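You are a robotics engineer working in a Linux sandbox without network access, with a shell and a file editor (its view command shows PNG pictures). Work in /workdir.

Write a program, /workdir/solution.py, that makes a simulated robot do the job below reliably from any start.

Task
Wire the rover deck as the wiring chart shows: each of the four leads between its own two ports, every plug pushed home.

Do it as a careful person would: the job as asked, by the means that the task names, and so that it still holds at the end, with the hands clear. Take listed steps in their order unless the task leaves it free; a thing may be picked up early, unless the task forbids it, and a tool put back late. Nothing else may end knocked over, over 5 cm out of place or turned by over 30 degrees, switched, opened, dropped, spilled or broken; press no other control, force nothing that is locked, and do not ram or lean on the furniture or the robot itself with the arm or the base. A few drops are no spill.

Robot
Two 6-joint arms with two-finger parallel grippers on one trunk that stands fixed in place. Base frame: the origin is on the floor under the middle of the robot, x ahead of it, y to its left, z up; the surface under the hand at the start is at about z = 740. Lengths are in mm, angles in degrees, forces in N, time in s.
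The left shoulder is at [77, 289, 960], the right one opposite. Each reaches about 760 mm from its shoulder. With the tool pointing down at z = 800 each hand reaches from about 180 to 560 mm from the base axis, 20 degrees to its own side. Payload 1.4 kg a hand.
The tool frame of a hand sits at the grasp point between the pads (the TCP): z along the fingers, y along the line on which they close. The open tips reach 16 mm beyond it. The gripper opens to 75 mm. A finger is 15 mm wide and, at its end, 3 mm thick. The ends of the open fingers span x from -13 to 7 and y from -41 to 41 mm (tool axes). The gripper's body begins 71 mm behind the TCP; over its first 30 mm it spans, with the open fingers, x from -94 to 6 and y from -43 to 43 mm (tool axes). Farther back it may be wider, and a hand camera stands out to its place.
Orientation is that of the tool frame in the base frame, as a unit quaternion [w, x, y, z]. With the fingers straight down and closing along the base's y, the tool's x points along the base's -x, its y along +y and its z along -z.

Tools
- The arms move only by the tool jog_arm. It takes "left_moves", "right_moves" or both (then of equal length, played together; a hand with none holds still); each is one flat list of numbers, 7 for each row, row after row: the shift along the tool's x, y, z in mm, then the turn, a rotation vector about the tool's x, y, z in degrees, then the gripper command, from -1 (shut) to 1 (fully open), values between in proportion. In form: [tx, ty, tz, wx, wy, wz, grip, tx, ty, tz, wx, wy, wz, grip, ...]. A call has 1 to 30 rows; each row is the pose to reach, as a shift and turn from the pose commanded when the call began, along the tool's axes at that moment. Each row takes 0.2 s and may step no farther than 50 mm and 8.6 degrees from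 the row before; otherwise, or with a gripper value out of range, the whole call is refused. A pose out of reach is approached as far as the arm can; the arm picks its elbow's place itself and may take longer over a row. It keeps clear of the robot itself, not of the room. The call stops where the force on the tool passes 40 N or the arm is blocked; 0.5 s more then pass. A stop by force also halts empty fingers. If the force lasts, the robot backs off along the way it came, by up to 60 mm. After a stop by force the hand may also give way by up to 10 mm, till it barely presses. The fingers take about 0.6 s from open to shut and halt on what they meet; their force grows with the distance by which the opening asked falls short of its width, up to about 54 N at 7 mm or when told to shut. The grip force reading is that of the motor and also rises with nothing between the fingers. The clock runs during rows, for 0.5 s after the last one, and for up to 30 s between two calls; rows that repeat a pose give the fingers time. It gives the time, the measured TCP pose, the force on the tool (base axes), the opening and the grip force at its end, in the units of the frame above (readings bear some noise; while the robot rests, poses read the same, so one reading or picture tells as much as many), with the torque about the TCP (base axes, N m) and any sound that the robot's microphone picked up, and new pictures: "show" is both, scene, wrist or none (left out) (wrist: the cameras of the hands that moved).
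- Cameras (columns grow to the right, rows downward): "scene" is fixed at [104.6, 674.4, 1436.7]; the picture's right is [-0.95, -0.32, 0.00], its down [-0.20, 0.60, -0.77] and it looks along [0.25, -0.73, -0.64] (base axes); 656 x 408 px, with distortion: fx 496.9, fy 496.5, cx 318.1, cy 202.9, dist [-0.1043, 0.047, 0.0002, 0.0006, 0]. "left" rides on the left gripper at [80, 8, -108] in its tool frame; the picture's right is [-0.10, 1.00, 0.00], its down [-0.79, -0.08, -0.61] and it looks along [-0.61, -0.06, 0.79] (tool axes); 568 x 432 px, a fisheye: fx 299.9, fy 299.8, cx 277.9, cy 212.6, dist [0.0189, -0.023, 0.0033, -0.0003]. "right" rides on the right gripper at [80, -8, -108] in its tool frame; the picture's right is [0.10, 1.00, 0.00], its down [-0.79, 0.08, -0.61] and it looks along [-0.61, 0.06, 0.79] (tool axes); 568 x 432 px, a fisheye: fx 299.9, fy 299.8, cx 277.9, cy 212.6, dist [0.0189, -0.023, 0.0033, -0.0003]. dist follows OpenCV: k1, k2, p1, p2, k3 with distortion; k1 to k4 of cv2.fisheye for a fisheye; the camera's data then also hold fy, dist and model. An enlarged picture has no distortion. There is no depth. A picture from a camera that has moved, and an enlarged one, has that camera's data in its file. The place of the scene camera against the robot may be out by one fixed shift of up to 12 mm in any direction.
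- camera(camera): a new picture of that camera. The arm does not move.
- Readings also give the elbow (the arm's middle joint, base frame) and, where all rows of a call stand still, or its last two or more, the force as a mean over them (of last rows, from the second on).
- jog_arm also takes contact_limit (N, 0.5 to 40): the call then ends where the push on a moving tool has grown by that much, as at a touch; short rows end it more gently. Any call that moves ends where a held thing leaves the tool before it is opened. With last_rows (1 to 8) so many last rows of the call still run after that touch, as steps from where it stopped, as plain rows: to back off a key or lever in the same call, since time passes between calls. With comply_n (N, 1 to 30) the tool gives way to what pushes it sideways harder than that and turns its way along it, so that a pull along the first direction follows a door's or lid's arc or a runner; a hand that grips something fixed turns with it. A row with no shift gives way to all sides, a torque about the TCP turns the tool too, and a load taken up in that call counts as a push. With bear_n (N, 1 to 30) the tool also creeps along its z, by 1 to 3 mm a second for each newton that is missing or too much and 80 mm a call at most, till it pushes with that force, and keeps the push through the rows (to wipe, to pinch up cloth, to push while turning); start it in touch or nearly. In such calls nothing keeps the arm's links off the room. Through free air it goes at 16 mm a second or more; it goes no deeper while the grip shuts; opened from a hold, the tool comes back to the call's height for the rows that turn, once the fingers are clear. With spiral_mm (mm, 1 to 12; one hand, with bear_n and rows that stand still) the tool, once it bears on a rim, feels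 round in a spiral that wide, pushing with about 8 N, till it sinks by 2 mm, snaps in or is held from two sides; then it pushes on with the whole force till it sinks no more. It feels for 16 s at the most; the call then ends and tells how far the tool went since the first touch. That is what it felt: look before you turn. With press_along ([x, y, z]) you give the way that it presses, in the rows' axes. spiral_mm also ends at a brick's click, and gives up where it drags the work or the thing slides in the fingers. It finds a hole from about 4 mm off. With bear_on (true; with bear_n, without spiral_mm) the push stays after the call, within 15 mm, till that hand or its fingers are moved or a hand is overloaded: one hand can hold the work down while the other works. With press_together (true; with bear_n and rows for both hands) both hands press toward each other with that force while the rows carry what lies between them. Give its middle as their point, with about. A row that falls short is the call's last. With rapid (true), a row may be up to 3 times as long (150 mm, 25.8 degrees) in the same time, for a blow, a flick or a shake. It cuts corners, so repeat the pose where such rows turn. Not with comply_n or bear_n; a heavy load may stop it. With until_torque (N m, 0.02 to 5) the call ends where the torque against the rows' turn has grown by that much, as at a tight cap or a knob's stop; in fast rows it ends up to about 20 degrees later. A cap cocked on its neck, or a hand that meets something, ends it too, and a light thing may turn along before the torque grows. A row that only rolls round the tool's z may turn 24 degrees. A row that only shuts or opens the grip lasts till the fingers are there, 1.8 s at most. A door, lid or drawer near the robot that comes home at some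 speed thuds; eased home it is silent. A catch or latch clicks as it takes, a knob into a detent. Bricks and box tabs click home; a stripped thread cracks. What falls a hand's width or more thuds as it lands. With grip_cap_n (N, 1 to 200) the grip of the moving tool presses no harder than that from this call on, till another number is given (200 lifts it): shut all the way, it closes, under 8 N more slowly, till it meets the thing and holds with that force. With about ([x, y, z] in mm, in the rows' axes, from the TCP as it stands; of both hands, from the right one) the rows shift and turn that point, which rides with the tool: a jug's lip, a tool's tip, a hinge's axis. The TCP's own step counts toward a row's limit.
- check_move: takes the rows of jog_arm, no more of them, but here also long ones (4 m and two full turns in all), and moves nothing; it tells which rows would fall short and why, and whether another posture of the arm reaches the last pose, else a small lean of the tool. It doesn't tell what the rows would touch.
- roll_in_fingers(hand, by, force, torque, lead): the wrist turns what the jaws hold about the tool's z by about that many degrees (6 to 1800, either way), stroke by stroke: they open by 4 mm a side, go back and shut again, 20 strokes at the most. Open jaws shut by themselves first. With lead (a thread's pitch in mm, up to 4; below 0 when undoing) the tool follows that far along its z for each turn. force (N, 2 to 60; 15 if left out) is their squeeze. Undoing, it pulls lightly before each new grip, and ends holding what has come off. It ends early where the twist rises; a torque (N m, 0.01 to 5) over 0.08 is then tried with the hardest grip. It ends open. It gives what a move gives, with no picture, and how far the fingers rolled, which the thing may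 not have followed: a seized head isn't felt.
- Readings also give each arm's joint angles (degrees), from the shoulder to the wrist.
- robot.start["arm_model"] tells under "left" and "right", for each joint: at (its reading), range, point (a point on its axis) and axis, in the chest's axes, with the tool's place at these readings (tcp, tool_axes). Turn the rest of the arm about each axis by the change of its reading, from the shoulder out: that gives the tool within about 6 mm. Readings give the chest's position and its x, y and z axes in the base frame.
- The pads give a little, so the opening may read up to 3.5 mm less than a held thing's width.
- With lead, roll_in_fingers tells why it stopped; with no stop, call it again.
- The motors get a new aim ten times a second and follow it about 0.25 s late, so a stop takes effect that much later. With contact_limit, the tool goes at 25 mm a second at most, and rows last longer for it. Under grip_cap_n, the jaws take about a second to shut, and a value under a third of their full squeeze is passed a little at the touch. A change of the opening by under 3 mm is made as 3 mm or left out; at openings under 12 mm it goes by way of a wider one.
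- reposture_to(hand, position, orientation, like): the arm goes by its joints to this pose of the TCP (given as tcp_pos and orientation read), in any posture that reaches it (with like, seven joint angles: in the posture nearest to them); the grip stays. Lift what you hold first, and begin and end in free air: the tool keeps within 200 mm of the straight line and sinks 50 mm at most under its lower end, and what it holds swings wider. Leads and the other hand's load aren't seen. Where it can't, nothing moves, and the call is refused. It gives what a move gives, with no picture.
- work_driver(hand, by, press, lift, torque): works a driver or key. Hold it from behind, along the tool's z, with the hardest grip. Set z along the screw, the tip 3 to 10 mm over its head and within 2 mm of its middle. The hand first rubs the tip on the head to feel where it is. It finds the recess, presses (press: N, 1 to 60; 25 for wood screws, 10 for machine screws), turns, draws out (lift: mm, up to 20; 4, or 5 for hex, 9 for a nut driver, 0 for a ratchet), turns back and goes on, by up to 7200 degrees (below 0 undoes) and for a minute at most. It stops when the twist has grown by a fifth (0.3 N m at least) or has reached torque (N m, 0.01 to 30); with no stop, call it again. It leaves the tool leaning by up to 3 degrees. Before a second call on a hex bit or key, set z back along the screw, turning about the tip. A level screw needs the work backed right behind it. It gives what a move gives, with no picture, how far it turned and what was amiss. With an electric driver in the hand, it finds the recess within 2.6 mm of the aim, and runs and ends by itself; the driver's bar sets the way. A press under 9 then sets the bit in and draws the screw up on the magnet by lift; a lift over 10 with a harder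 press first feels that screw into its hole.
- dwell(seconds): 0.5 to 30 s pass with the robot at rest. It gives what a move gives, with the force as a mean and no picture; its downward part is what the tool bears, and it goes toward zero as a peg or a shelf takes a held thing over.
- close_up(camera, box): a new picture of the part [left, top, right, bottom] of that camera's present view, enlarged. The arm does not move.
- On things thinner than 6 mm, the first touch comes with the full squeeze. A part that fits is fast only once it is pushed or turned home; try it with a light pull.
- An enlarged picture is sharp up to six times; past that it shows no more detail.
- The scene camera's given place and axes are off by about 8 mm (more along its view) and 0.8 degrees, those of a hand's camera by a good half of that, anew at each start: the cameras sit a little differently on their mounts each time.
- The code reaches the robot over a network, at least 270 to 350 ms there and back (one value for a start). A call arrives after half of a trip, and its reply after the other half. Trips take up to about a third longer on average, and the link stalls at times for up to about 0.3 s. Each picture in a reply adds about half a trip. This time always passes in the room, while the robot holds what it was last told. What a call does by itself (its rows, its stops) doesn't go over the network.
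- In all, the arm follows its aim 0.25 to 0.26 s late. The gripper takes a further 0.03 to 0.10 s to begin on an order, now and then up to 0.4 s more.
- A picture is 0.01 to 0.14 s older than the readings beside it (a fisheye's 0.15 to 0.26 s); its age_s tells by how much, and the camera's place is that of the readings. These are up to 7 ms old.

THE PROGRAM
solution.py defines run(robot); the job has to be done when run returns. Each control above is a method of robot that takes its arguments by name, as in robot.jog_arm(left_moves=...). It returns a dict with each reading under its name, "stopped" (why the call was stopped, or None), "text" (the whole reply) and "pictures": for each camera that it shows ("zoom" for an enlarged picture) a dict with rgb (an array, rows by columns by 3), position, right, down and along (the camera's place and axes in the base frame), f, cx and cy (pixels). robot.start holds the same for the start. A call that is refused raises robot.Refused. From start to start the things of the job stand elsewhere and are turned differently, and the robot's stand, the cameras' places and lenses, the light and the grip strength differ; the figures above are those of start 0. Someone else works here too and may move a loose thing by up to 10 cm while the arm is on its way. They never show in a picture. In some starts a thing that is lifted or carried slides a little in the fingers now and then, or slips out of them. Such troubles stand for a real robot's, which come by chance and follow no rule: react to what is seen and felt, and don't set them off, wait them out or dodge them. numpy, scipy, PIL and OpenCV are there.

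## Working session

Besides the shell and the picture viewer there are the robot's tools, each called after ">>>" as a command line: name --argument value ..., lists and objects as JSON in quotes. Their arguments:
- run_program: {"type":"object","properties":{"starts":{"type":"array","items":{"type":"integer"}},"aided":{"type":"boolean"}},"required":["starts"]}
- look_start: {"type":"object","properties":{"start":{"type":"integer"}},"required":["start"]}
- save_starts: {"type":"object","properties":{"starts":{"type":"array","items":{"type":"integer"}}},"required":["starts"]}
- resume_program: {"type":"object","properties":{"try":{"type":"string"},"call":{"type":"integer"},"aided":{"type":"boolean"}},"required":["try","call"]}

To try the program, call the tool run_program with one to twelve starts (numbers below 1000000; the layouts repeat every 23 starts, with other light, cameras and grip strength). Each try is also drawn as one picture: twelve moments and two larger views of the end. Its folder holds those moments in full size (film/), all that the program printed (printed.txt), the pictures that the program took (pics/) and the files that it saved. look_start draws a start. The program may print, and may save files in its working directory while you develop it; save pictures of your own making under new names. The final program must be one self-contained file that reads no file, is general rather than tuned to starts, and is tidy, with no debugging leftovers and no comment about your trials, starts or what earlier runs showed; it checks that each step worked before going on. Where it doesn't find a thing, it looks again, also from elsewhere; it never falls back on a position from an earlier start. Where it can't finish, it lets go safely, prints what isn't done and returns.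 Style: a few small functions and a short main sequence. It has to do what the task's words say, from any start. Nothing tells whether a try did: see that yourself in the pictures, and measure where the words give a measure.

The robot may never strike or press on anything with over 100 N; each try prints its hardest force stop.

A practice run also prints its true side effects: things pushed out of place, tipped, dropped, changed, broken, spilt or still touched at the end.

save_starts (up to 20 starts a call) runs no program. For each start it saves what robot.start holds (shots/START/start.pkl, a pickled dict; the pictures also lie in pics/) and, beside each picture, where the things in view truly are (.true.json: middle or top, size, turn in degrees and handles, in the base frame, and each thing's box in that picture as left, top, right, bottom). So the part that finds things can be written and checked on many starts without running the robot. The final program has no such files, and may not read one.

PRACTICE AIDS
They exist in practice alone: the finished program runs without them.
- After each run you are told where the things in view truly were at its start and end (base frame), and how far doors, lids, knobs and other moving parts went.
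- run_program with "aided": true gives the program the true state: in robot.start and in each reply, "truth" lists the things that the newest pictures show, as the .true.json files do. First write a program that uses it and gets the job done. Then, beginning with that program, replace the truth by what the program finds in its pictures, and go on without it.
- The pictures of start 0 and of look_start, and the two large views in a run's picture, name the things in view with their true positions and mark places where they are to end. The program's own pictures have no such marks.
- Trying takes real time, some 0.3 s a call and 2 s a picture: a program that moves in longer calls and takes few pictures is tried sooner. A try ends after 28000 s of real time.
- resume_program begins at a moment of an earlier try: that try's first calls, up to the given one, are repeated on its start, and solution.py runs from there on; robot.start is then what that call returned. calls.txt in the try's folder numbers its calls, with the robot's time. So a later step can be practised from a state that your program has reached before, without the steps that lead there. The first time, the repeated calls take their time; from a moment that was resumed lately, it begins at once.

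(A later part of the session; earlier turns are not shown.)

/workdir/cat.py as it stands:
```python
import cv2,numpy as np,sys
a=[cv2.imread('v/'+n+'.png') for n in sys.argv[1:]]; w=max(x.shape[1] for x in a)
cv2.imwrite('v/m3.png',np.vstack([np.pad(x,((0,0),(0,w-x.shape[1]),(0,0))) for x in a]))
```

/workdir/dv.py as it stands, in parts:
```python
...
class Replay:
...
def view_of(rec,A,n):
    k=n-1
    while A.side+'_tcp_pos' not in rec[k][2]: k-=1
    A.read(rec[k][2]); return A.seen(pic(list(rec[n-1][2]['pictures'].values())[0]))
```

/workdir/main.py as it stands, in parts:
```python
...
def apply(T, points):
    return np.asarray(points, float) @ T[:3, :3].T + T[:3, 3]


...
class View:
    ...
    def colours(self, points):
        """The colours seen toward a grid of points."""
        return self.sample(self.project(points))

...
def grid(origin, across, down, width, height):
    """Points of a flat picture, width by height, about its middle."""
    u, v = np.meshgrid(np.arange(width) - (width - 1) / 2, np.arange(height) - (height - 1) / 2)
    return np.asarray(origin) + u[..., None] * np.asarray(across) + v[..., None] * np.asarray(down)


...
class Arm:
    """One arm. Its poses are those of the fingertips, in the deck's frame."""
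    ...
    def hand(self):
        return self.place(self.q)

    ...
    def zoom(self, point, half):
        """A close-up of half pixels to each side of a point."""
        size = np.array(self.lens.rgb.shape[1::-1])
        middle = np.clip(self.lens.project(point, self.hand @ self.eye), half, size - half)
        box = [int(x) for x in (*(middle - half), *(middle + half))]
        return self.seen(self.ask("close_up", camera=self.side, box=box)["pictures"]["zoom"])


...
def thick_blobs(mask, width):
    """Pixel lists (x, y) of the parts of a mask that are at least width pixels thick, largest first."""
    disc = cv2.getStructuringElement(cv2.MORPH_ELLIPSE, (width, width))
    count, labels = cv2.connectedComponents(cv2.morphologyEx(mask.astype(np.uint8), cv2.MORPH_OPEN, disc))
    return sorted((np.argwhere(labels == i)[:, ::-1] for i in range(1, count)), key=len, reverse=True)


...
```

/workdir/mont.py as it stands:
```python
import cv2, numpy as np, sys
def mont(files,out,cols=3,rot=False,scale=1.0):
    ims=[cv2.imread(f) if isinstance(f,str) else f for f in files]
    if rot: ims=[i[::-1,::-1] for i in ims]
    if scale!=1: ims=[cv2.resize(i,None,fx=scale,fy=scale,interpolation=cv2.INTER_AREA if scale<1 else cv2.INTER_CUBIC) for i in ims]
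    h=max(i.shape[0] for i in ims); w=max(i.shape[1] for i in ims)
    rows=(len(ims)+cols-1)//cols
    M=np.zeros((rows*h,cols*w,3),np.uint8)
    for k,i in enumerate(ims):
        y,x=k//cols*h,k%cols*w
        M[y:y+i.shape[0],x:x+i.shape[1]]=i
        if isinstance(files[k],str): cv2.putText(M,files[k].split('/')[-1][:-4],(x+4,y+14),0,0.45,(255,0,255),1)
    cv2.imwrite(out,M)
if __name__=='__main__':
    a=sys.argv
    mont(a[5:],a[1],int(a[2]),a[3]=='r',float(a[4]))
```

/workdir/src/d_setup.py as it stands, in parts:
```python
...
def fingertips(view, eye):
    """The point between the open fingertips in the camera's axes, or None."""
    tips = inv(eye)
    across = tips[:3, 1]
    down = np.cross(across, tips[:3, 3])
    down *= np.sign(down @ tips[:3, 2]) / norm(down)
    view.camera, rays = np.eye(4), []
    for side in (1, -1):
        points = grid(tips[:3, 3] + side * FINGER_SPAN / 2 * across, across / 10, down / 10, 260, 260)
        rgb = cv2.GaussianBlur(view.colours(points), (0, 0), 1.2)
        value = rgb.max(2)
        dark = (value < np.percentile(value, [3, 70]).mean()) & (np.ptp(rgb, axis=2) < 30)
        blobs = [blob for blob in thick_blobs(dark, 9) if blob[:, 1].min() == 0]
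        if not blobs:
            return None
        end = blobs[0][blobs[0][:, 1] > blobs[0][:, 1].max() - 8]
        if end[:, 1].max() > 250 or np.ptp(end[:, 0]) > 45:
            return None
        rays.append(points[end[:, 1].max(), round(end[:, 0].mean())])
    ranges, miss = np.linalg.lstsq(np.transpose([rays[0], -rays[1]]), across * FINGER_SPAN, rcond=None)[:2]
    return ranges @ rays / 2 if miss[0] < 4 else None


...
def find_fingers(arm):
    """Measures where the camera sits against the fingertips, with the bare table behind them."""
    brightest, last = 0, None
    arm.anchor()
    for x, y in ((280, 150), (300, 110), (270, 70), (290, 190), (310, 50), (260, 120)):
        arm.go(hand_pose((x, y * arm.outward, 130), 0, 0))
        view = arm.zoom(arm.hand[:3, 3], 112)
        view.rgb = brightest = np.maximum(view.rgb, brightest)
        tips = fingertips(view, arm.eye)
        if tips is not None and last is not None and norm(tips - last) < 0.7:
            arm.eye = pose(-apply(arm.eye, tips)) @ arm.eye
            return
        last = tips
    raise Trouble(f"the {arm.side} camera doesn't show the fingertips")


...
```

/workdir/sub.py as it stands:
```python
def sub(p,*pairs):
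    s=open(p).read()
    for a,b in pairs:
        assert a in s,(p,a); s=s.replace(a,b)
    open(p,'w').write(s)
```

```bash
cd /workdir && cat src/b_deck.py src/e_plug.py src/z_dev.py dv.py jb.py pv.py; cat full.py res.py build.sh
```

```text
# ---------------------------------------------------------------- the deck

TABLE = 740
PORT_HEIGHT = 36
LABEL_HEIGHT = PORT_HEIGHT + 14.7
ROUND, USB, JACK, NET = (6.6, 0), (13.4, 5.8), (4.4, 0), (13, 9)
# name: (y, rim of the hole, size of the label's letters, light letters on dark)
PORTS = {
    "BATTERY: 12 V OUT": (262.5, ROUND, 4.54, False),
    "CAMERA: DATA": (175.1, USB, 5.9, False),
    "COMPUTER: 12 V IN": (100, ROUND, 5.72, False),
    "COMPUTER: USB A": (60, USB, 5.72, False),
    "COMPUTER: USB B": (20, USB, 5.72, False),
    "COMPUTER: SERIAL": (-20, JACK, 5.5, False),
    "COMPUTER: NET A": (-60, NET, 5.88, False),
    "COMPUTER: NET B": (-100, NET, 5.88, False),
    "DRIVER: SERIAL": (-171.8, JACK, 5.5, True),
    "SCANNER: NET": (-259.4, NET, 5.9, True),
}
# letter: (width, its strokes as x y x y ...), capitals being 69 high
FONT = {
    " ": (28, ""),
    "1": (56, "12 52 29 65 30 69 30 5|11 5 48 5"),
    "2": (56, "11 52 16 61 28 64 40 61 44 50 39 39 14 17 10 5 47 5"),
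    "A": (72, "8 -2 36 70 64 -2|18 23 54 23"),
    "B": (72, "42 36 53 41 56 50 54 59 44 64 14 64 14 5 44 5 56 10 60 20 56 31 42 36 14 36"),
    "D": (72, "14 64 38 64 53 57 61 43 61 26 53 12 38 5 14 5 14 64"),
    "E": (67, "56 64 14 64 14 5 58 5|14 35 53 35"),
    "I": (28, "14 0 14 69"),
    "L": (61, "14 69 14 5 53 5"),
    "N": (72, "13 0 13 69 59 0 59 69"),
    "O": (78, "39 64 55 59 65 46 65 23 55 9 39 4 23 9 12 23 12 46 23 59 39 64"),
    "R": (72, "14 0 14 64 44 64 55 58 59 48 55 37 44 32 14 32|43 32 63 -2"),
    "S": (67, "53 54 48 62 33 65 18 61 13 50 19 40 48 31 56 20 50 8 33 4 16 8 10 17"),
    "T": (61, "6 64 55 64|30 64 30 0"),
    "U": (72, "13 69 13 24 18 11 28 5 44 5 54 11 59 24 59 69"),
    "V": (67, "7 71 33 0 59 71"),
}
KERNING = {"AT": -7, "TA": -7, " A": -4}


def port_pose(port):
    return pose((0, PORTS[port][0], PORT_HEIGHT))


@lru_cache(None)
def lettering(text, height):
    """The text drawn height pixels high, and the offsets of its letters from its middle."""
    edges = np.cumsum([0] + [FONT[c][0] + KERNING.get(text[i:i + 2], 0) for i, c in enumerate(text)])
    edges = edges - edges[-1] / 2
    ink = np.zeros((600, 2400), np.uint8)
    for letter, x in zip(text, edges):
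        for stroke in filter(None, FONT[letter][1].split("|")):
            line = np.array(stroke.split(), float).reshape(-1, 2)
            cv2.polylines(ink[161:440], [np.int32((line + [x, -34.5]) * [4, -4] + [1200, 139])], False, 255, 52)
    scale = height / 276
    width, rows = 2 * int(edges[-1] * 4 * scale + height / 4) + 1, 2 * int(0.75 * height) + 1
    ink = cv2.GaussianBlur(ink.astype(np.float32), (0, 0), 0.6 / scale)
    shrink = np.array([[scale, 0, width // 2 - 1200 * scale], [0, scale, rows // 2 - 300 * scale]])
    middles = [(a + b) * 2 * scale for c, a, b in zip(text, edges, edges[1:]) if c != " "]
    return cv2.warpAffine(ink, shrink, (width, rows)), middles


@lru_cache(None)
def face_marks(fine):
    """(point, template, sign) of each label, or if fine of each letter and each rim (sign 0)."""
    marks, scale = [], 6 if fine else 2.5
    for name, (y, (wide, high), size, light) in PORTS.items():
        label, middles = lettering(name.split(": ")[1], size * scale)
        point, sign = np.array([0, y + 0.2, LABEL_HEIGHT]), 1 if light else -1
        if not fine:
            marks.append((point, label, sign))
            continue
        middle = (np.array(label.shape[::-1]) - 1) / 2
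        for x in middles:
            letter = cv2.getRectSubPix(label, (31, len(label)), (middle[0] + x, middle[1]))
            marks.append((point - [0, x / scale, 0], letter, sign))
        u, v = np.abs(grid((0, 0), (1, 0), (0, 1), int((wide + 3) * scale), int(((high or wide) + 3) * scale))).T / scale
        off = np.maximum(u - wide / 2, v - high / 2) if high else np.hypot(u, v) - wide / 2
        marks.append((np.array([0, y, PORT_HEIGHT]), np.exp(-off.T ** 2 / 0.32).astype(np.float32), 0))
    return scale, marks


def match_marks(view, fine, reach):
    """Points of the port face found within reach of where they are expected, and their pixels."""
    scale, marks = face_marks(fine)
    points, pixels = [], []
    for point, template, sign in marks:
        if not view.shows(point):
            continue
        rows, width = np.array(template.shape) + 2 * int(reach * scale)
        grey = view.colours(grid(point, (0, -1 / scale, 0), (0, 0, -1 / scale), width, rows)).mean(2)
        grey = sign * grey if sign else np.hypot(cv2.Sobel(grey, -1, 1, 0), cv2.Sobel(grey, -1, 0, 1))
        score, offset = peak(cv2.matchTemplate(grey, template, cv2.TM_CCOEFF_NORMED))
        if score > (0.78 if fine and sign else 0.6):
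            points.append(point)
            pixels.append(view.project(point - np.r_[0, offset / scale]))
    return np.array(points), np.array(pixels)


def fit_camera(view, points, pixels, slack, noise):
    """Moves view.camera, by about slack, till the points fall on their pixels. Gives the inliers."""
    pivot = pose(points.mean(0))

    def moved(x):
        return pivot @ pose(x[:3], x[3:]) @ inv(pivot) @ view.camera

    def misses(x):
        return np.r_[(view.project(points, moved(x)) - pixels).ravel() / noise, x / slack]

    x = least_squares(misses, np.zeros(6), loss="soft_l1").x
    x = least_squares(misses, x, loss="cauchy", f_scale=2).x
    view.camera = moved(x)
    return points[norm(view.project(points) - pixels, axis=1) < 3 * noise]


def register(view, doubt, least):
    """Corrects view.camera, thought right to doubt mm, by the port labels, if it finds at least that many marks."""
    before, found = view.camera, []
    slack = np.array([1, 1, 1, 0.2, 0.2, 0.2]) * doubt
    rough = [(False, doubt + 3, 2), (False, 8, 1)] if doubt > 6 else [(False, doubt, 1), (True, 4, 1)]
    for fine, reach, noise in rough + [(True, 2, 0.4), (True, 1, 0.3)]:
        points, pixels = match_marks(view, fine, reach)
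        found = fit_camera(view, points, pixels, slack, noise) if len(points) else []
    log('reg', len(found)) if doubt < 10 else 0  # DEV
    if len(found) < least:
        view.camera = before
    return len(found) >= least


# ---------------------------------------------------------------- seeing the plugs

# colour: (width and height of the body, length of the nose)
PLUGS = {"red": (13, 13, 9), "blue": (17, 12, 9), "green": (12, 12, 14), "yellow": (16, 14, 13)}
FLAT_NOSED = ("blue", "yellow")
BODY, CORD = 28, 5      # length of the body, thickness of the cord
MIDDLE = np.array([-BODY / 2, 0, 0])


@lru_cache(None)
def plug_shape(colour):
    """Corners of a plug's body and of its strain relief."""
    core = np.array(PLUGS[colour][:2]) / 2 - 2.8
    turns = np.radians([quarter + step for quarter in range(0, 360, 90) for step in (0.01, 30, 60, 89.99)])
    ring = np.c_[np.cos(turns), np.sin(turns)]

    def section(x, radius, core=0):
        return np.c_[np.full(len(ring), x), np.sign(ring) * core + ring * radius]

    body = [section(x, radius, core) for x, radius in ((0, 1.25), (-1.5, 2.75), (1.5 - BODY, 2.75), (-BODY, 1.25))]
    return np.vstack(body), np.vstack([section(-BODY, 4.2), section(-BODY - 9, 3)])


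def outline(view, plug, shape):
    """Points of a plug, in its frame, that make its outline in a view, with their outward normals."""
    pixels = [view.project(apply(plug, part)).astype(np.float32) for part in shape]
    hulls = [cv2.convexHull(part, returnPoints=False).ravel() for part in pixels]
    points, normals = [], []
    for part, flat, hull, other in zip(shape, pixels, hulls, (pixels[1][hulls[1]], pixels[0][hulls[0]])):
        spacing = cv2.arcLength(pixels[0][hulls[0]], True) / 130
        for a, b in zip(hull, np.roll(hull, -1)):
            edge = flat[b] - flat[a]
            count = int(norm(edge) / spacing + 0.5)
            for share in (np.arange(count) + 0.5) / max(count, 1):
                point = part[a] + share * (part[b] - part[a])
                free = cv2.pointPolygonTest(other, tuple(map(float, flat[a] + share * edge)), True) < -spacing / 2
                if free and (point[0] > part[-1, 0] or part is shape[0] or abs(point[1]) > 2.7):
                    points.append(point)
                    normals.append(np.array([edge[1], -edge[0]]) / norm(edge))
    return np.array(points), np.array(normals)


def colour_edges(view, colour, pixels, normals, reach):
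    """How far along each normal the colour ends, or nan."""
    steps = np.arange(-reach - 5, reach + 5.1, 0.5)
    along = normals[:, ::-1] * [1, -1]
    lines = pixels[:, None] + steps[:, None] * normals[:, None]
    rgb = np.mean([view.sample(lines + side * along[:, None]) for side in (-1.5, -0.5, 0.5, 1.5)], axis=0)
    inside = cv2.blur(coloured(rgb, colour, 0.25, leeway=7).astype(np.float32), (6, 1))
    ends = np.pad(inside[:, :-6] - inside[:, 6:], ((0, 0), (3, 3)))
    tint = cv2.cvtColor(np.float32([[[HUES[colour], 1, 1]]]), cv2.COLOR_HSV2RGB).ravel()
    fall = -np.gradient(cv2.GaussianBlur(rgb @ (tint - tint.mean()), (9, 1), 1.6), axis=1)
    offsets = np.full(len(pixels), np.nan)
    for i, end in enumerate((ends - 0.2 * np.abs(steps) / reach).argmax(1)):
        if ends[i, end] > 0.7 and 6 < end < len(steps) - 7:
            weights = np.maximum(fall[i, end - 6:end + 7] - 0.4 * fall[i, end - 6:end + 7].max(), 1e-9)
            offsets[i] = weights @ steps[end - 6:end + 7] / weights.sum()
    return offsets


def fit_plug(view, colour, guess, slack, reaches=(3, 2, 1.2, 0.8, 0.5, 0.4), pivot=MIDDLE):
    """A plug's pose by its outline, within about slack of the guess, and the share of the outline that fits."""
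    per_mm = view.f[0] / norm(apply(guess, MIDDLE) - view.camera[:3, 3])

    def moved(x):
        return guess @ pose(pivot) @ pose(x[:3], x[3:]) @ inv(pose(pivot))

    def misses(x):
        return ((view.project(apply(moved(x), points)) - edges) * normals).sum(1) / per_mm

    x = np.zeros(6)
    for reach in reaches:
        points, normals = outline(view, moved(x), plug_shape(colour))
        pixels = view.project(apply(moved(x), points))
        edges = pixels + colour_edges(view, colour, pixels, normals, round(reach * per_mm) + 1)[:, None] * normals
        effect = np.nan_to_num([misses(x + step) - misses(x) for step in np.eye(6) / 20]) * 20
        for _ in range(4):
            off = np.nan_to_num(misses(x))
            weighted = effect / ((0.3 * reach) ** 2 + off ** 2) / 4
            x -= np.linalg.solve(weighted @ effect.T + np.diag(slack ** -2.0), weighted @ off + x / slack ** 2)
    return moved(x), np.mean(np.abs(misses(x)) < 0.25)


def match_plug(view, colour, guesses, reach):
    """(score, pose) of the guesses, each shifted across the line of sight to where the colour fits it best."""
    middle = apply(guesses[0], MIDDLE)
    eye = view.camera[:3, 3]
    along = (middle - eye) / norm(middle - eye)
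    across = np.cross(view.camera[:3, 1], along)
    axes = np.array([across, np.cross(along, across)]) / norm(across)
    size = 2 * (int(reach) + 30) + 1
    mask = coloured(view.colours(grid(middle, *(axes / 2), 2 * size, 2 * size)), colour, 0.3).astype(np.float32)
    found = []
    for guess in guesses:
        shadow = np.zeros((122, 122), np.uint8)
        for part in plug_shape(colour):
            rays = apply(guess, part) - eye
            flat = (rays * norm(middle - eye) / (rays @ along)[:, None]) @ axes.T
            cv2.fillConvexPoly(shadow, cv2.convexHull(np.int32(flat * 2 + 61)), 1)
        border = cv2.dilate(shadow, np.ones((13, 13))) - shadow
        template = np.float32(shadow / shadow.sum() - border / border.sum())
        _, score, _, spot = cv2.minMaxLoc(cv2.matchTemplate(mask, template, cv2.TM_CCORR))
        found.append((score, nudged(guess, np.r_[(np.array(spot) / 2 - int(reach)) @ axes, 0, 0, 0])))
    return sorted(found, key=lambda f: -f[0])


def heading_of(T):
    return np.degrees(np.arctan2(T[1, 0], T[0, 0]))


def lying(colour, middle, heading, roll=0):
    """The pose of a plug that lies on the table."""
    return pose((*middle[:2], PLUGS[colour][1] / 2), (0, 0, heading)) @ pose(-MIDDLE, (roll, 0, 0))


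def sight_plug(view, colour, guesses, reach):
    """The pose of a loose plug within reach of the guesses, or None."""
    fits = []
    for _, guess in match_plug(view, colour, guesses, reach)[:3]:
        fits.append(fit_plug(view, colour, guess, np.array([4, 4, 3, 2, 2, 10])))
        if fits[-1][1] > 0.85:
            break
    if max(share for _, share in fits) < 0.85:
        start = max(fits, key=lambda fit: fit[1])[0]
        for roll in (0, 30, -30, 90) if colour in FLAT_NOSED else (0, 30, -30):
            plug, share = fit_plug(view, colour, start @ pose(turn=(roll, 0, 0)), np.array([4, 4, 6, 15, 10, 10]))
            fits.append((plug, share - 0.08))
    plug, share = max(fits, key=lambda fit: fit[1])
    return plug if share > 0.5 else None


def sight_again(view, colour, plug, reach):
    plug = sight_plug(view, colour, [plug @ pose(MIDDLE, (0, 0, turn)) @ pose(-MIDDLE) for turn in (0, -15, 15)], reach)
    if plug is None:
        raise Trouble(f"the {colour} plug is not where it was")
    return plug


def level(plug):
    """The plug's pose without its roll."""
    pitch = -np.degrees(np.arcsin(plug[2, 0]))
    return pose(plug[:3, 3], (0, 0, heading_of(plug))) @ pose(turn=(0, pitch if abs(pitch) > 4 else 0, 0))


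def roll_of(plug):
    """By how much a plug stands on an edge."""
    roll = (np.degrees(np.arctan2(plug[2, 1], plug[2, 2])) + 45) % 90 - 45
    return roll if abs(roll) > 12 else 0


def on_its_side(colour, plug):
    return colour in FLAT_NOSED and abs(float(plug[2, 1])) > 0.7




# ======================= development harness
import pickle as _pk, time as _time, traceback as _tb
np.set_printoptions(precision=2, suppress=True, linewidth=220)
_REC = []
def log(*a):
    with open('log.txt', 'a') as f: print(len(_REC), *a, file=f)
class _Rec:
    def __init__(s, robot): s.r = robot; s.start = robot.start; s.Refused = robot.Refused; s.npic = 0
    def __getattr__(s, name):
        def call(**kw):
            t = _time.time()
            r = getattr(s.r, name)(**kw)
            c = dict(r); c['pictures'] = {k: {a: b for a, b in p.items() if a != 'rgb'} for k, p in r.get('pictures', {}).items()}
            _REC.append((name, kw, c, _time.time() - t))
            if r.get('stopped') or 'heard' in r.get('text', '') or 'short' in r.get('text', ''): log('REPLY', r.get('stopped'), [l for l in r['text'].split('\n') if 'heard' in l or 'short' in l])
            return r
        return call
def harness(f):
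    def run(robot):
        t = _time.time()
        try: f(_Rec(robot))
        except Exception: log(_tb.format_exc()); raise
        finally:
            log('real time', _time.time() - t, 'cpu', _time.process_time(), {n: (sum(r[0] == n for r in _REC), round(sum(r[3] for r in _REC if r[0] == n))) for n in {r[0] for r in _REC}})
            _pk.dump(_FITS, open('fits.pkl', 'wb')); st = dict(robot.start); _pk.dump((st, _REC), open('rec.pkl', 'wb'))
    return run

import base64 as _b64, copy as _copy
def checkpoint(name, arms, extra=None):
    out = []
    for A in arms:
        d = dict(A.__dict__); d.pop('robot'); l = dict(d.pop('lens').__dict__); l['rgb'] = l['rgb'].shape; d['_lens'] = l; out.append(d)
    _pk.dump((out, extra), open(f'cp_{name}.pkl', 'wb')); log('CHECKPOINT', name)
def restore(robot):
    ds, extra = _pk.loads(_b64.b64decode(_STATE)); arms = []
    for d in ds:
        A = Arm.__new__(Arm); l = d.pop('_lens'); A.__dict__.update(d); A.robot = robot; A.anchored = None
        A.lens = View.__new__(View); l['rgb'] = np.zeros(l['rgb'], np.float32); A.lens.__dict__.update(l); arms.append(A)
    return arms, extra

_FITS = []
_fit_plug = fit_plug
def fit_plug(view, colour, guess, slack, *a, **k):
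    out = _fit_plug(view, colour, guess, slack, *a, **k); _FITS.append((len(_REC) - 1, view.camera.copy(), colour, guess, slack, out)); return out
import sys, glob, json, pickle, re
import numpy as np, cv2
np.set_printoptions(precision=2, suppress=True, linewidth=220)
from mont import mont
def load(run):
    d=sorted(glob.glob(f'/workdir/runs/{run}*'))[0] if '/' not in run else run
    st,rec=pickle.load(open(d+'/rec.pkl','rb'))
    files={}
    for f in sorted(glob.glob(d+'/pics/*.png'),key=lambda f:int(f.split('/')[-1].split('_')[0])):
        n,c=f.split('/')[-1][:-4].split('_'); 
        if int(n)>0: files.setdefault(c,[]).append(f)
    for c in files: files[c]=files[c][len(files[c])-sum(c in r[2]['pictures'] for r in rec):]
    for name,kw,r,t in rec:
        for c,p in r['pictures'].items(): p['file']=files[c].pop(0)
    return st,rec
def pic(p):
    q=dict(p); q['rgb']=cv2.imread(p['file'])[...,::-1].copy(); return q
class Replay:
    class Refused(Exception): pass
    def __init__(s,run): s.start,s.rec=load(run); s.n=0
    def __getattr__(s,name):
        def call(**kw):
            n,k,r,t=s.rec[s.n]; s.n+=1
            assert n==name,(n,name,s.n)
            r=dict(r); r['pictures']={c:pic(p) for c,p in r['pictures'].items()}; return r
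        return call
def drawfit(v,c,plug,size=380,half=24):
    import main as M
    im=np.clip(v.rgb,0,255).astype(np.uint8)[...,::-1].copy()
    pm=v.f[0]/np.linalg.norm(M.apply(plug,M.MIDDLE)-v.camera[:3,3]); mid=v.project(M.apply(plug,M.MIDDLE-[3,0,0])); k=size/(2*half*pm)
    A=np.array([[-k,0,size/2+k*mid[0]],[0,-k,size/2+k*mid[1]]])
    out=cv2.warpAffine(im,A,(size,size),flags=cv2.INTER_CUBIC)
    m=cv2.warpAffine(M.coloured(v.rgb,c).astype(np.uint8),A,(size,size),flags=cv2.INTER_NEAREST)>0; out[~m]=out[~m]*0.7
    p,n=M.outline(v,plug,M.plug_shape(c)); px=v.project(M.apply(plug,p)); e=px+M.colour_edges(v,c,px,n,round(0.8*pm)+1)[:,None]*n
    for a,b in zip(px,e):
        cv2.circle(out,tuple(np.int32((A@[*a,1])*8)),8,(255,255,255),-1,cv2.LINE_AA,3)
        if np.isfinite(b).all(): cv2.circle(out,tuple(np.int32((A@[*b,1])*8)),8,(255,0,255),-1,cv2.LINE_AA,3)
    return out
def arms_of(run,k):
    import main as M
    d=sorted(glob.glob(f'/workdir/runs/{run}*'))[0]
    ds,extra=pickle.load(open(f'{d}/cp_{k}.pkl','rb')); arms=[]
    for d in ds:
        A=M.Arm.__new__(M.Arm); A.__dict__.update(d); arms.append(A)
    return arms,extra
def view_of(rec,A,n):
    k=n-1
    while A.side+'_tcp_pos' not in rec[k][2]: k-=1
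    A.read(rec[k][2]); return A.seen(pic(list(rec[n-1][2]['pictures'].values())[0]))
# compact job log: python3 jb.py RUN [from]
import sys,re,glob
def nums(s): return [float(x) for x in re.findall(r'-?\d+\.\d*',s)]
d=sorted(glob.glob(f'runs/{sys.argv[1]}*'),key=len)[0]; lo=int(sys.argv[2]) if len(sys.argv)>2 else 0; hi=int(sys.argv[3]) if len(sys.argv)>3 else 9999
out='';cov=''
for l in open(d+'/log.txt'):
    w=l.split()
    if len(w)<2 or not w[0].isdigit() or not lo<=int(w[0])<=hi: continue
    if w[1]=='CHECKPOINT': out+='\n%s cp%s'%(w[0],w[2])
    elif w[1]=='cover': cov=' c'+w[3] if w[3]!='0' else ''
    elif w[1]=='JOB':
        port=l[l.index(w[2])+len(w[2])+1:l.index('[')].replace('COMPUTER: ','')[:5].strip(); n=nums(l[l.index('['):]); m=re.search(r'\] (l|r)\w+ (\d+) (\d+)',l)
        out+=' @%s %s %s [%d %d r%d h%d] %s b%s o%s (%d %d %d)%s'%(w[0],w[2][0],port,*map(round,n[:4]),*m.groups(),*map(round,n[4:7]),cov)+('' if 'None' in l else ' ->[%d %d r%d h%d]'%tuple(map(round,n[7:11])))
    elif w[1]=='RESEAT': out+=' RESEAT '+' '.join(w[2:])[-8:]
    elif w[1]=='width': out+=' w%.1f'%float(w[2])
    elif w[1]=='at': out+=' |%.1f'%nums(l)[0]
    elif w[1]=='push' and 'snap' in l: out+='S'
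    elif w[1]=='inspect': n=nums(l); out+=' =>%.1f(%.1f)'%(n[1],n[0]) if n[0]>.3 else ' =>none'
    elif w[1]=='TROUBLE': out+=' !'+' '.join(w[3:])[:48]
    elif w[1]=='candidate': out+=' cand'
print(out.strip())
# usage: pv.py RUN size call call ... : shows the pictures of these calls, upright
from dv import *
st,rec=load(sys.argv[1]); S=int(sys.argv[2]); ims=[]
for n in map(int,sys.argv[3:]):
    while not rec[n-1][2]['pictures']: n-=1
    for p in rec[n-1][2]['pictures'].values():
        im=cv2.imread(p['file'])[::-1,::-1]; im=cv2.resize(im,None,fx=S/im.shape[1],fy=S/im.shape[1],interpolation=cv2.INTER_AREA); cv2.putText(im,str(n),(4,16),0,0.5,(255,0,255),1); ims.append(im)
mont(ims,'v/m.png',cols=min(len(ims),max(1,1300//S)))
_run = run
@harness
def run(robot):
    _run(robot)
    robot.jog_arm(left_moves=[0,0,0,0,0,0,0],show='both')
@harness
def run(robot):
    arms, wired = restore(robot)
    wire_all(arms, wired, [])
    for arm in arms: park(arm)
    robot.jog_arm(left_moves=[0,0,0,0,0,0,0],show='both')
cat src/[a-y]_*.py > full_src.py
grep -v '# DEV$' full_src.py > main.py
if [ "$1" = final ]; then cp main.py solution.py; else cat full_src.py src/z_dev.py $1 > solution.py; fi
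if [ -n "$2" ]; then echo "_STATE = '$(base64 -w0 $2)'" >> solution.py; fi
```

```bash
cd /workdir && ls runs/034_start36 runs/034_start36/pics | head -60; cat runs/034_start36/printed.txt | head -20; sed -n 1,45p runs/034_start36/calls.txt | cut -c1-160
```

```text
runs/034_start36:
calls.txt
film
film.png
fits.pkl
log.txt
pics
printed.txt
rec.pkl
solution.py

runs/034_start36/pics:
000_left.json
000_left.png
000_right.json
000_right.png
000_scene.json
000_scene.png
008_zoom.json
008_zoom.png
010_zoom.json
010_zoom.png
012_left.json
012_left.png
015_zoom.json
015_zoom.png
017_zoom.json
017_zoom.png
020_zoom.json
020_zoom.png
023_zoom.json
023_zoom.png
026_zoom.json
026_zoom.png
030_zoom.json
030_zoom.png
033_zoom.json
033_zoom.png
035_zoom.json
035_zoom.png
037_zoom.json
037_zoom.png
040_zoom.json
040_zoom.png
042_zoom.json
042_zoom.png
045_left.json
045_left.png
045_scene.json
045_scene.png
Giving up: the right camera doesn't show the fingertips
Not done: no red plug is home in BATTERY: 12 V OUT.
Not done: no red plug is home in COMPUTER: 12 V IN.
Not done: no blue plug is home in CAMERA: DATA.
Not done: no blue plug is home in COMPUTER: USB B.
Not done: no green plug is home in COMPUTER: SERIAL.
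Not done: no green plug is home in DRIVER: SERIAL.
Not done: no yellow plug is home in COMPUTER: NET A.
Not done: no yellow plug is home in SCANNER: NET.
1 0.9 s reposture_to
2 4.2 s jog_arm
3 5.2 s reposture_to
4 7.1 s jog_arm
5 10.3 s jog_arm
6 10.7 s close_up
7 12.3 s jog_arm
8 12.6 s close_up
9 14.9 s jog_arm
10 15.2 s camera
11 16.8 s jog_arm
12 17.2 s close_up
13 19.8 s jog_arm
14 20.1 s close_up
15 25.0 s jog_arm
16 25.3 s close_up
17 31.7 s jog_arm
18 32.1 s close_up
19 36.9 s jog_arm
20 37.2 s close_up
21 42.5 s jog_arm
22 45.8 s jog_arm
23 46.1 s close_up
24 47.7 s jog_arm
25 48.1 s close_up
26 49.5 s jog_arm
27 49.9 s close_up
28 52.3 s jog_arm
29 52.6 s close_up
30 55.3 s jog_arm
31 55.6 s close_up
32 58.3 s jog_arm
33 58.6 s close_up
34 62.7 s jog_arm
35 64.0 s jog_arm
```

```bash
cd /workdir && sh build.sh full.py && cat > t20.py <<'E'
from dv import *
import main as M
R=Replay('034_start36')
A=M.Arm(R,'right')
eye=A.eye
br=0; ims=[]
for n in (23,25,27,29,31,33):
    view=view_of(R.rec,A,n)
    view.rgb=br=np.maximum(view.rgb,br)
    tips=M.inv(eye); across=tips[:3,1]; down=np.cross(across,tips[:3,3]); down*=np.sign(down@tips[:3,2])/M.norm(down)
    view.camera=np.eye(4); rays=[]
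    for side in (1,-1):
        points=M.grid(tips[:3,3]+side*77/2*across,across/10,down/10,260,260)
        rgb=cv2.GaussianBlur(view.colours(points),(0,0),1.2); value=rgb.max(2)
        dark=(value<np.percentile(value,[3,70]).mean())&(np.ptp(rgb,axis=2)<30)
        blobs=[b for b in M.thick_blobs(dark,9) if b[:,1].min()==0]
        im=rgb.astype(np.uint8)[...,::-1].copy(); im[dark,2]=255; ims.append(im)
        if not blobs: print(n,side,'none'); continue
        end=blobs[0][blobs[0][:,1]>blobs[0][:,1].max()-8]
        print(n,side,end[:,1].max(),np.ptp(end[:,0]),end[:,0].mean())
        rays.append(points[end[:,1].max(),round(end[:,0].mean())])
    if len(rays)==2:
        ranges,miss=np.linalg.lstsq(np.transpose([rays[0],-rays[1]]),across*77,rcond=None)[:2]; print(ranges,miss, ranges@rays/2)
mont(ims,'v/m.png',cols=4)
E
python3 t20.py
```

```text
23 1 238 44 165.07179487179488
23 -1 19 32 121.9074074074074
[0.88 0.88] [401.01] [  1.25 -15.36 126.47]
25 1 169 83 221.84959349593495
25 -1 25 35 121.42774566473989
[0.86 0.86] [157.55] [  3.41 -12.1  123.7 ]
27 1 259 202 159.4962251201098
27 -1 24 34 121.48295454545455
[0.88 0.88] [462.38] [  1.01 -16.44 125.7 ]
29 1 130 13 252.97701149425288
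29 -1 24 35 121.28494623655914
[0.84 0.84] [80.59] [  4.5  -10.07 121.32]
31 1 130 13 252.97701149425288
31 -1 24 35 121.28494623655914
[0.84 0.84] [80.59] [  4.5  -10.07 121.32]
33 1 130 13 252.97701149425288
33 -1 24 35 121.28494623655914
[0.84 0.84] [80.59] [  4.5  -10.07 121.32]
```

View /workdir/v/m.png

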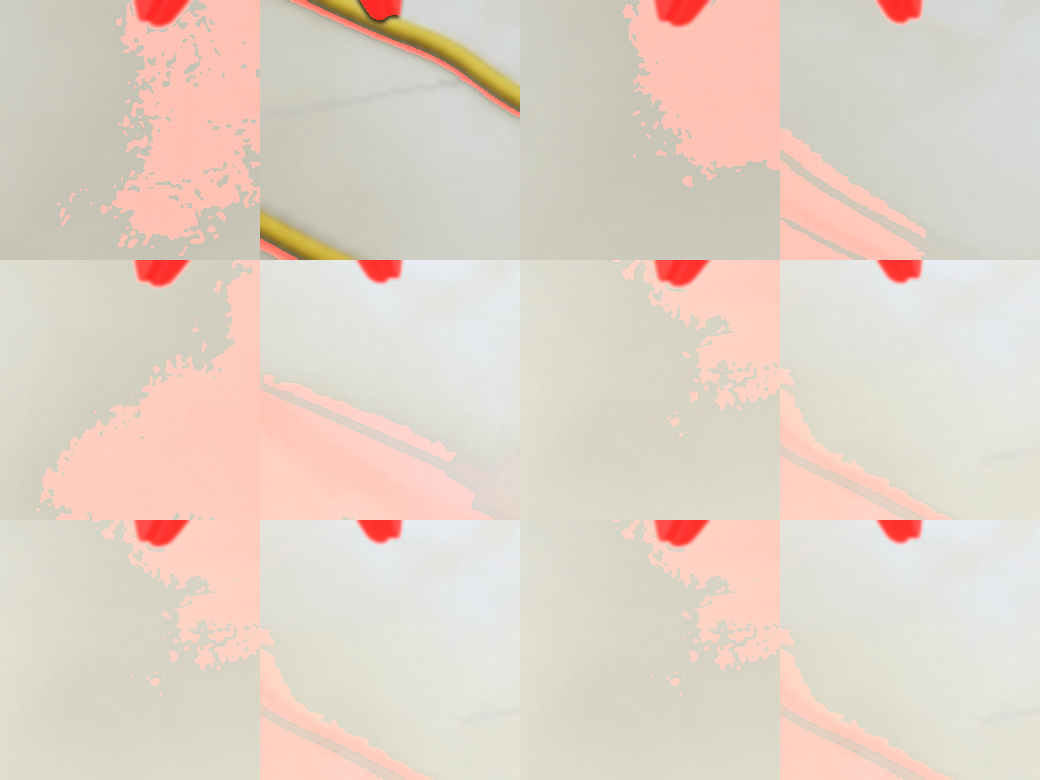

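```bash
cd /workdir && cp -r src old_src_034 && cat > e1.py <<'E'
from sub import sub
sub('src/d_setup.py',
("across / 10, down / 10, 260, 260)","across / 10, down / 10, 300, 440)"),
("np.percentile(value, [3, 70]).mean()","np.percentile(value, [0.5, 70]).mean()"),
("end[:, 1].max() > 250 or","end[:, 1].max() > 430 or"),
("view = arm.zoom(arm.hand[:3, 3], 112)","view = arm.zoom(arm.hand[:3, 3], 112)"))
E
python3 e1.py; sh build.sh full.py; cat > t21.py <<'E'
from dv import *
import main as M
for d in sorted(glob.glob('runs/03[04]_*')+glob.glob('runs/02[89]_*')):
    try: R=Replay(d)
    except Exception as e: continue
    if R.rec[0][0]!='reposture_to': continue
    out=d[5:]
    for side in ('left','right'):
        A=M.Arm(R,side); br=0; res=[]
        for n,(name,kw,r,t) in enumerate(R.rec[:60],1):
            if name=='camera' and kw['camera']==side: break
            if name=='close_up' and kw['camera']==side:
                view=view_of(R.rec,A,n); view.rgb=br=np.maximum(view.rgb,br)
                t=M.fingertips(view,A.eye); res.append(None if t is None else M.apply(A.eye,t).round(1))
        out+=' | %s %s'%(''.join('-' if r is None else '+' for r in res),res[-1] if res else '')
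    print(out)
E
python3 t21.py
```

```text
030_start0 | ++ [-1.7  3.7 -2.7] | ++ [-1.   1.6 -1. ]
030_start1 | -++ [ 3.   2.2 -7. ] | ++ [-2.6 -0.2 -3.7]
030_start15 | ++ [ 4.3 -1.5 -5.3] | ++ [-1.2 -1.5 -2.9]
030_start19 | ++ [ 2.2 -1.6 -9.1] | ++ [-5.1  1.8 -4.1]
030_start2 | ++ [ 2.5 -4.6 -5.2] | ++ [  2.   -6.9 -11.7]
030_start21 | ++ [-0.5  0.3  1.7] | ++ [ 4.5  2.1 -5. ]
030_start3 | ++ [ 8.2 -6.6 -4.7] | ++ [ 5.8 -1.9 -5.9]
030_start4 | ++ [ 9.  -1.5 -9.3] | ++ [-1.8  0.7  3.6]
030_start5 | ++ [-0.5  2.  -6. ] | ++ [-2.9  0.4 -2.2]
030_start6 | ++ [ 7.3 -0.2 -6.2] | ++ [ 0.7 -0.6 -6.5]
034_start30 | ++ [ 0.5  0.8 -3.1] | ++ [-6.3 -3.6  1.2]
034_start31 | ++ [  6.2   0.7 -15.4] | ++ [ 1.6 -1.2 -2. ]
034_start32 | ++ [ 0.9  2.9 -0.7] | ++ [  9.4  -1.  -13.3]
034_start33 | ++ [ 2.5  3.1 -1.3] | ++ [ 1.7 -0.5 -5.1]
034_start34 | ++ [ 1.8 -1.7 -3.2] | ++ [ 0.1 -1.9 -2.1]
034_start35 | ++ [-2.1 -1.4 -7.4] | ++ [ 3.5 -0.1 -1.3]
034_start36 | ++ [ 3.9  1.9 -4.5] | ++++++ [ -5.3   0.6 -10.8]
034_start37 | ++ [ 2.6 -0.9 -6.5] | ++ [ 0.6 -2.5  0.6]
034_start39 | ++ [-0.8  1.3  3.3] | ++ [-0.8  2.7  1.3]
034_start40 | ++ [-1.9  4.6 -5.2] | ++ [ 2.4  3.4 -4.9]
034_start41 | ++ [ 0.4 -1.2 -6.4] | ++ [ 1.7 -1.2 -6.7]
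034_start43 | ++ [ 3.7 -4.5 -5.7] | ++ [ 3.7 -2.1 -7.8]
```

```bash
cd /workdir && for s in 32 33 39; do echo == $s; python3 jb.py 034_start$s | cut -c1-260; done; ls runs/034_start32/film
```

```text
== 32
38 cp0 cand @53 b CAMER [-31 125 r1 h-83] l b21 o35 (4 142 12) w16.2 |-17.4 |-5.8 |-5.2 |-5.3 |-4.5 |-15.3 |-3.7 |-15.8 |-4.1 |0.4 |-9.1 |-0.9 |4.5 |2.8 =>none !left arm halted: stopped in row 7 (left hand): t
115 cp1 @129 b CAMER [-40 87 r-2 h-33] l b21 o35 (0 142 0) w15.8 |-16.3 |-6.0 |-5.8SS =>-0.1(1.0)
156 cp2 @161 b USB B [-79 91 r17 h-68] l b21 o35 (0 147 0) w16.2 |-16.0 |-5.7SS =>0.2(1.0)
185 cp3 @200 g SERIA [-94 -16 r-2 h124] r b21 o30 (31 144 -9) w11.2 |-21.4SS =>-0.8(1.0)
224 cp4 RESEAT : SERIAL w11.2 =>-0.5(1.0)
234 cp5 @241 g over [-30 20 r-2 h43] l b47 o16 (-8 145 -26) ->[-101 36 r0 h50] w0.0 !fingers did not close on the green plug alone
250 cp6 !no hand gets at the green plug !loose plug can be taken
260 cp7 !no hand gets at the green plug !loose plug can be taken
269 cp8 !no hand gets at the green plug !loose plug can be taken
278 cp9 !no hand gets at the green plug !loose plug can be taken
287 cp10 !no hand gets at the green plug !loose plug can be taken
296 cp11 !no hand gets at the green plug !loose plug can be taken
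305 cp12 !no hand gets at the green plug !loose plug can be taken
314 cp13 !no hand gets at the green plug !loose plug can be taken
== 33
38 cp0 @50 g DRIVE [-30 -131 r-1 h69] r b21 o22 (0 147 0) w11.0 |-18.7 |-3.7SS =>-0.1(1.0)
74 cp1 @79 g SERIA [-70 -112 r0 h62] r b21 o30 (0 147 0) w11.0 |-19.6 |-4.8SS =>0.0(1.0)
102 cp2 @114 b CAMER [-41 80 r2 h-79] l b21 o35 (0 142 0) w15.9 |-13.1 |-5.0 |-5.0SS =>-0.0(1.0)
141 cp3 @146 b USB B [-93 90 r0 h-66] l b21 o35 (0 147 0) w16.2 |-15.2SS =>0.3(1.0)
170 cp4 @181 y NET A [-115 -4 r1 h76] r b21 o34 (0 147 0) c1 w15.1 |-18.6 |-5.4SS =>-0.1(1.0)
204 cp5 @209 y over [-39 0 r-1 h52] r b47 o16 (0 147 0) c29 ->[-81 36 r0 h50] w2.9
220 cp6 @226 y over [-37 17 r0 h43] l b47 o16 (-4 147 -13) c82 ->[-81 36 r0 h50] w2.0 !fingers did not close on the yellow plug alone
235 cp7 @242 y over [-35 13 r0 h47] r b47 o16 (-8 145 -26) c39 ->[-81 11 r0 h50] w2.9 !right arm halted: stopped in row 4 (right hand):
251 cp8 cand !no hand gets at the yellow plug !loose plug can be taken
260 cp9 cand !no hand gets at the yellow plug !loose plug can be taken
268 cp10 cand !no hand gets at the yellow plug !loose plug can be taken
276 cp11 cand !no hand gets at the yellow plug !loose plug can be taken
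284 cp12 !no hand gets at the yellow plug !loose plug can be taken
289 cp13 cand !no hand gets at the yellow plug !loose plug can be taken
297 cp14 cand !no hand gets at the yellow plug !loose plug can be taken
305 cp15 cand !no hand gets at the yellow plug !loose plug can be taken
== 39
38 cp0 @60 g DRIVE [-42 9 r-1 h107] r b21 o30 (27 146 -22) w11.1 |-18.3 |-4.8SS =>0.1(1.0)
84 cp1 @91 g SERIA [-80 -19 r0 h56] r b21 o30 (0 147 0) w11.1 |-21.2 |-4.9SS =>-0.2(1.0)
115 cp2 @134 b CAMER [-48 144 r1 h-66] l b21 o35 (0 142 0) w15.9 |-13.7 |-3.7SS =>0.0(1.0)
157 cp3 @162 b USB B [-61 95 r-1 h-31] l b21 o35 (0 147 0) w16.2 |-16.2 |-10.2 |-16.3 |-5.3SS =>-0.1(1.0)
191 cp4 @208 y NET A [-215 -65 r0 h86] r b21 o34 (0 147 0) w15.1 |-20.0 |-5.5SS =>-0.2(1.0)
231 cp5 @237 y over [-168 -70 r0 h68] l b45 o16 (-179 0 16) c46 ->[-126 -86 r0 h75] w7.6
247 cp6 @254 y SCANN [-82 -95 r1 h25] r b21 o34 (0 147 0) w15.4 |-20.2 |-3.9 |-3.6SS =>0.2(1.0)
281 cp7 @289 r BATTE [-193 28 r0 h-93] l b21 o31 (0 147 0) w12.4 |-17.4SS =>-0.4(1.0)
312 cp8 cand cand cand cand cand cand !loose plug can be taken
342 cp9 cand cand cand cand cand cand !loose plug can be taken
374 cp10 cand cand cand cand cand cand !loose plug can be taken
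406 cp11 cand cand cand cand cand !loose plug can be taken
436 cp12 cand cand cand cand cand cand cand !loose plug can be taken
468 cp13 cand cand cand cand cand cand cand !loose plug can be taken
500 cp14 cand cand cand cand cand !loose plug can be taken
530 cp15 cand cand cand cand cand cand cand !loose plug can be taken
562 cp16 cand cand cand cand cand !loose plug can be taken
592 cp17 cand cand cand cand cand !loose plug can be taken
00_0s.png
01_24s.png
02_58s.png
03_81s.png
04_122s.png
05_159s.png
06_231s.png
07_293s.png
08_413s.png
09_518s.png
10_680s.png
11_704s.png
```

```bash
cd /workdir && python3 pv.py 034_start32 430 191 199 238 241 244 247 254 259 && cp v/m.png v/m1.png && python3 pv.py 034_start33 430 206 209 212 215 222 226 229 238 242 && python3 cat.py m1 m
```

```text
(no output)
```

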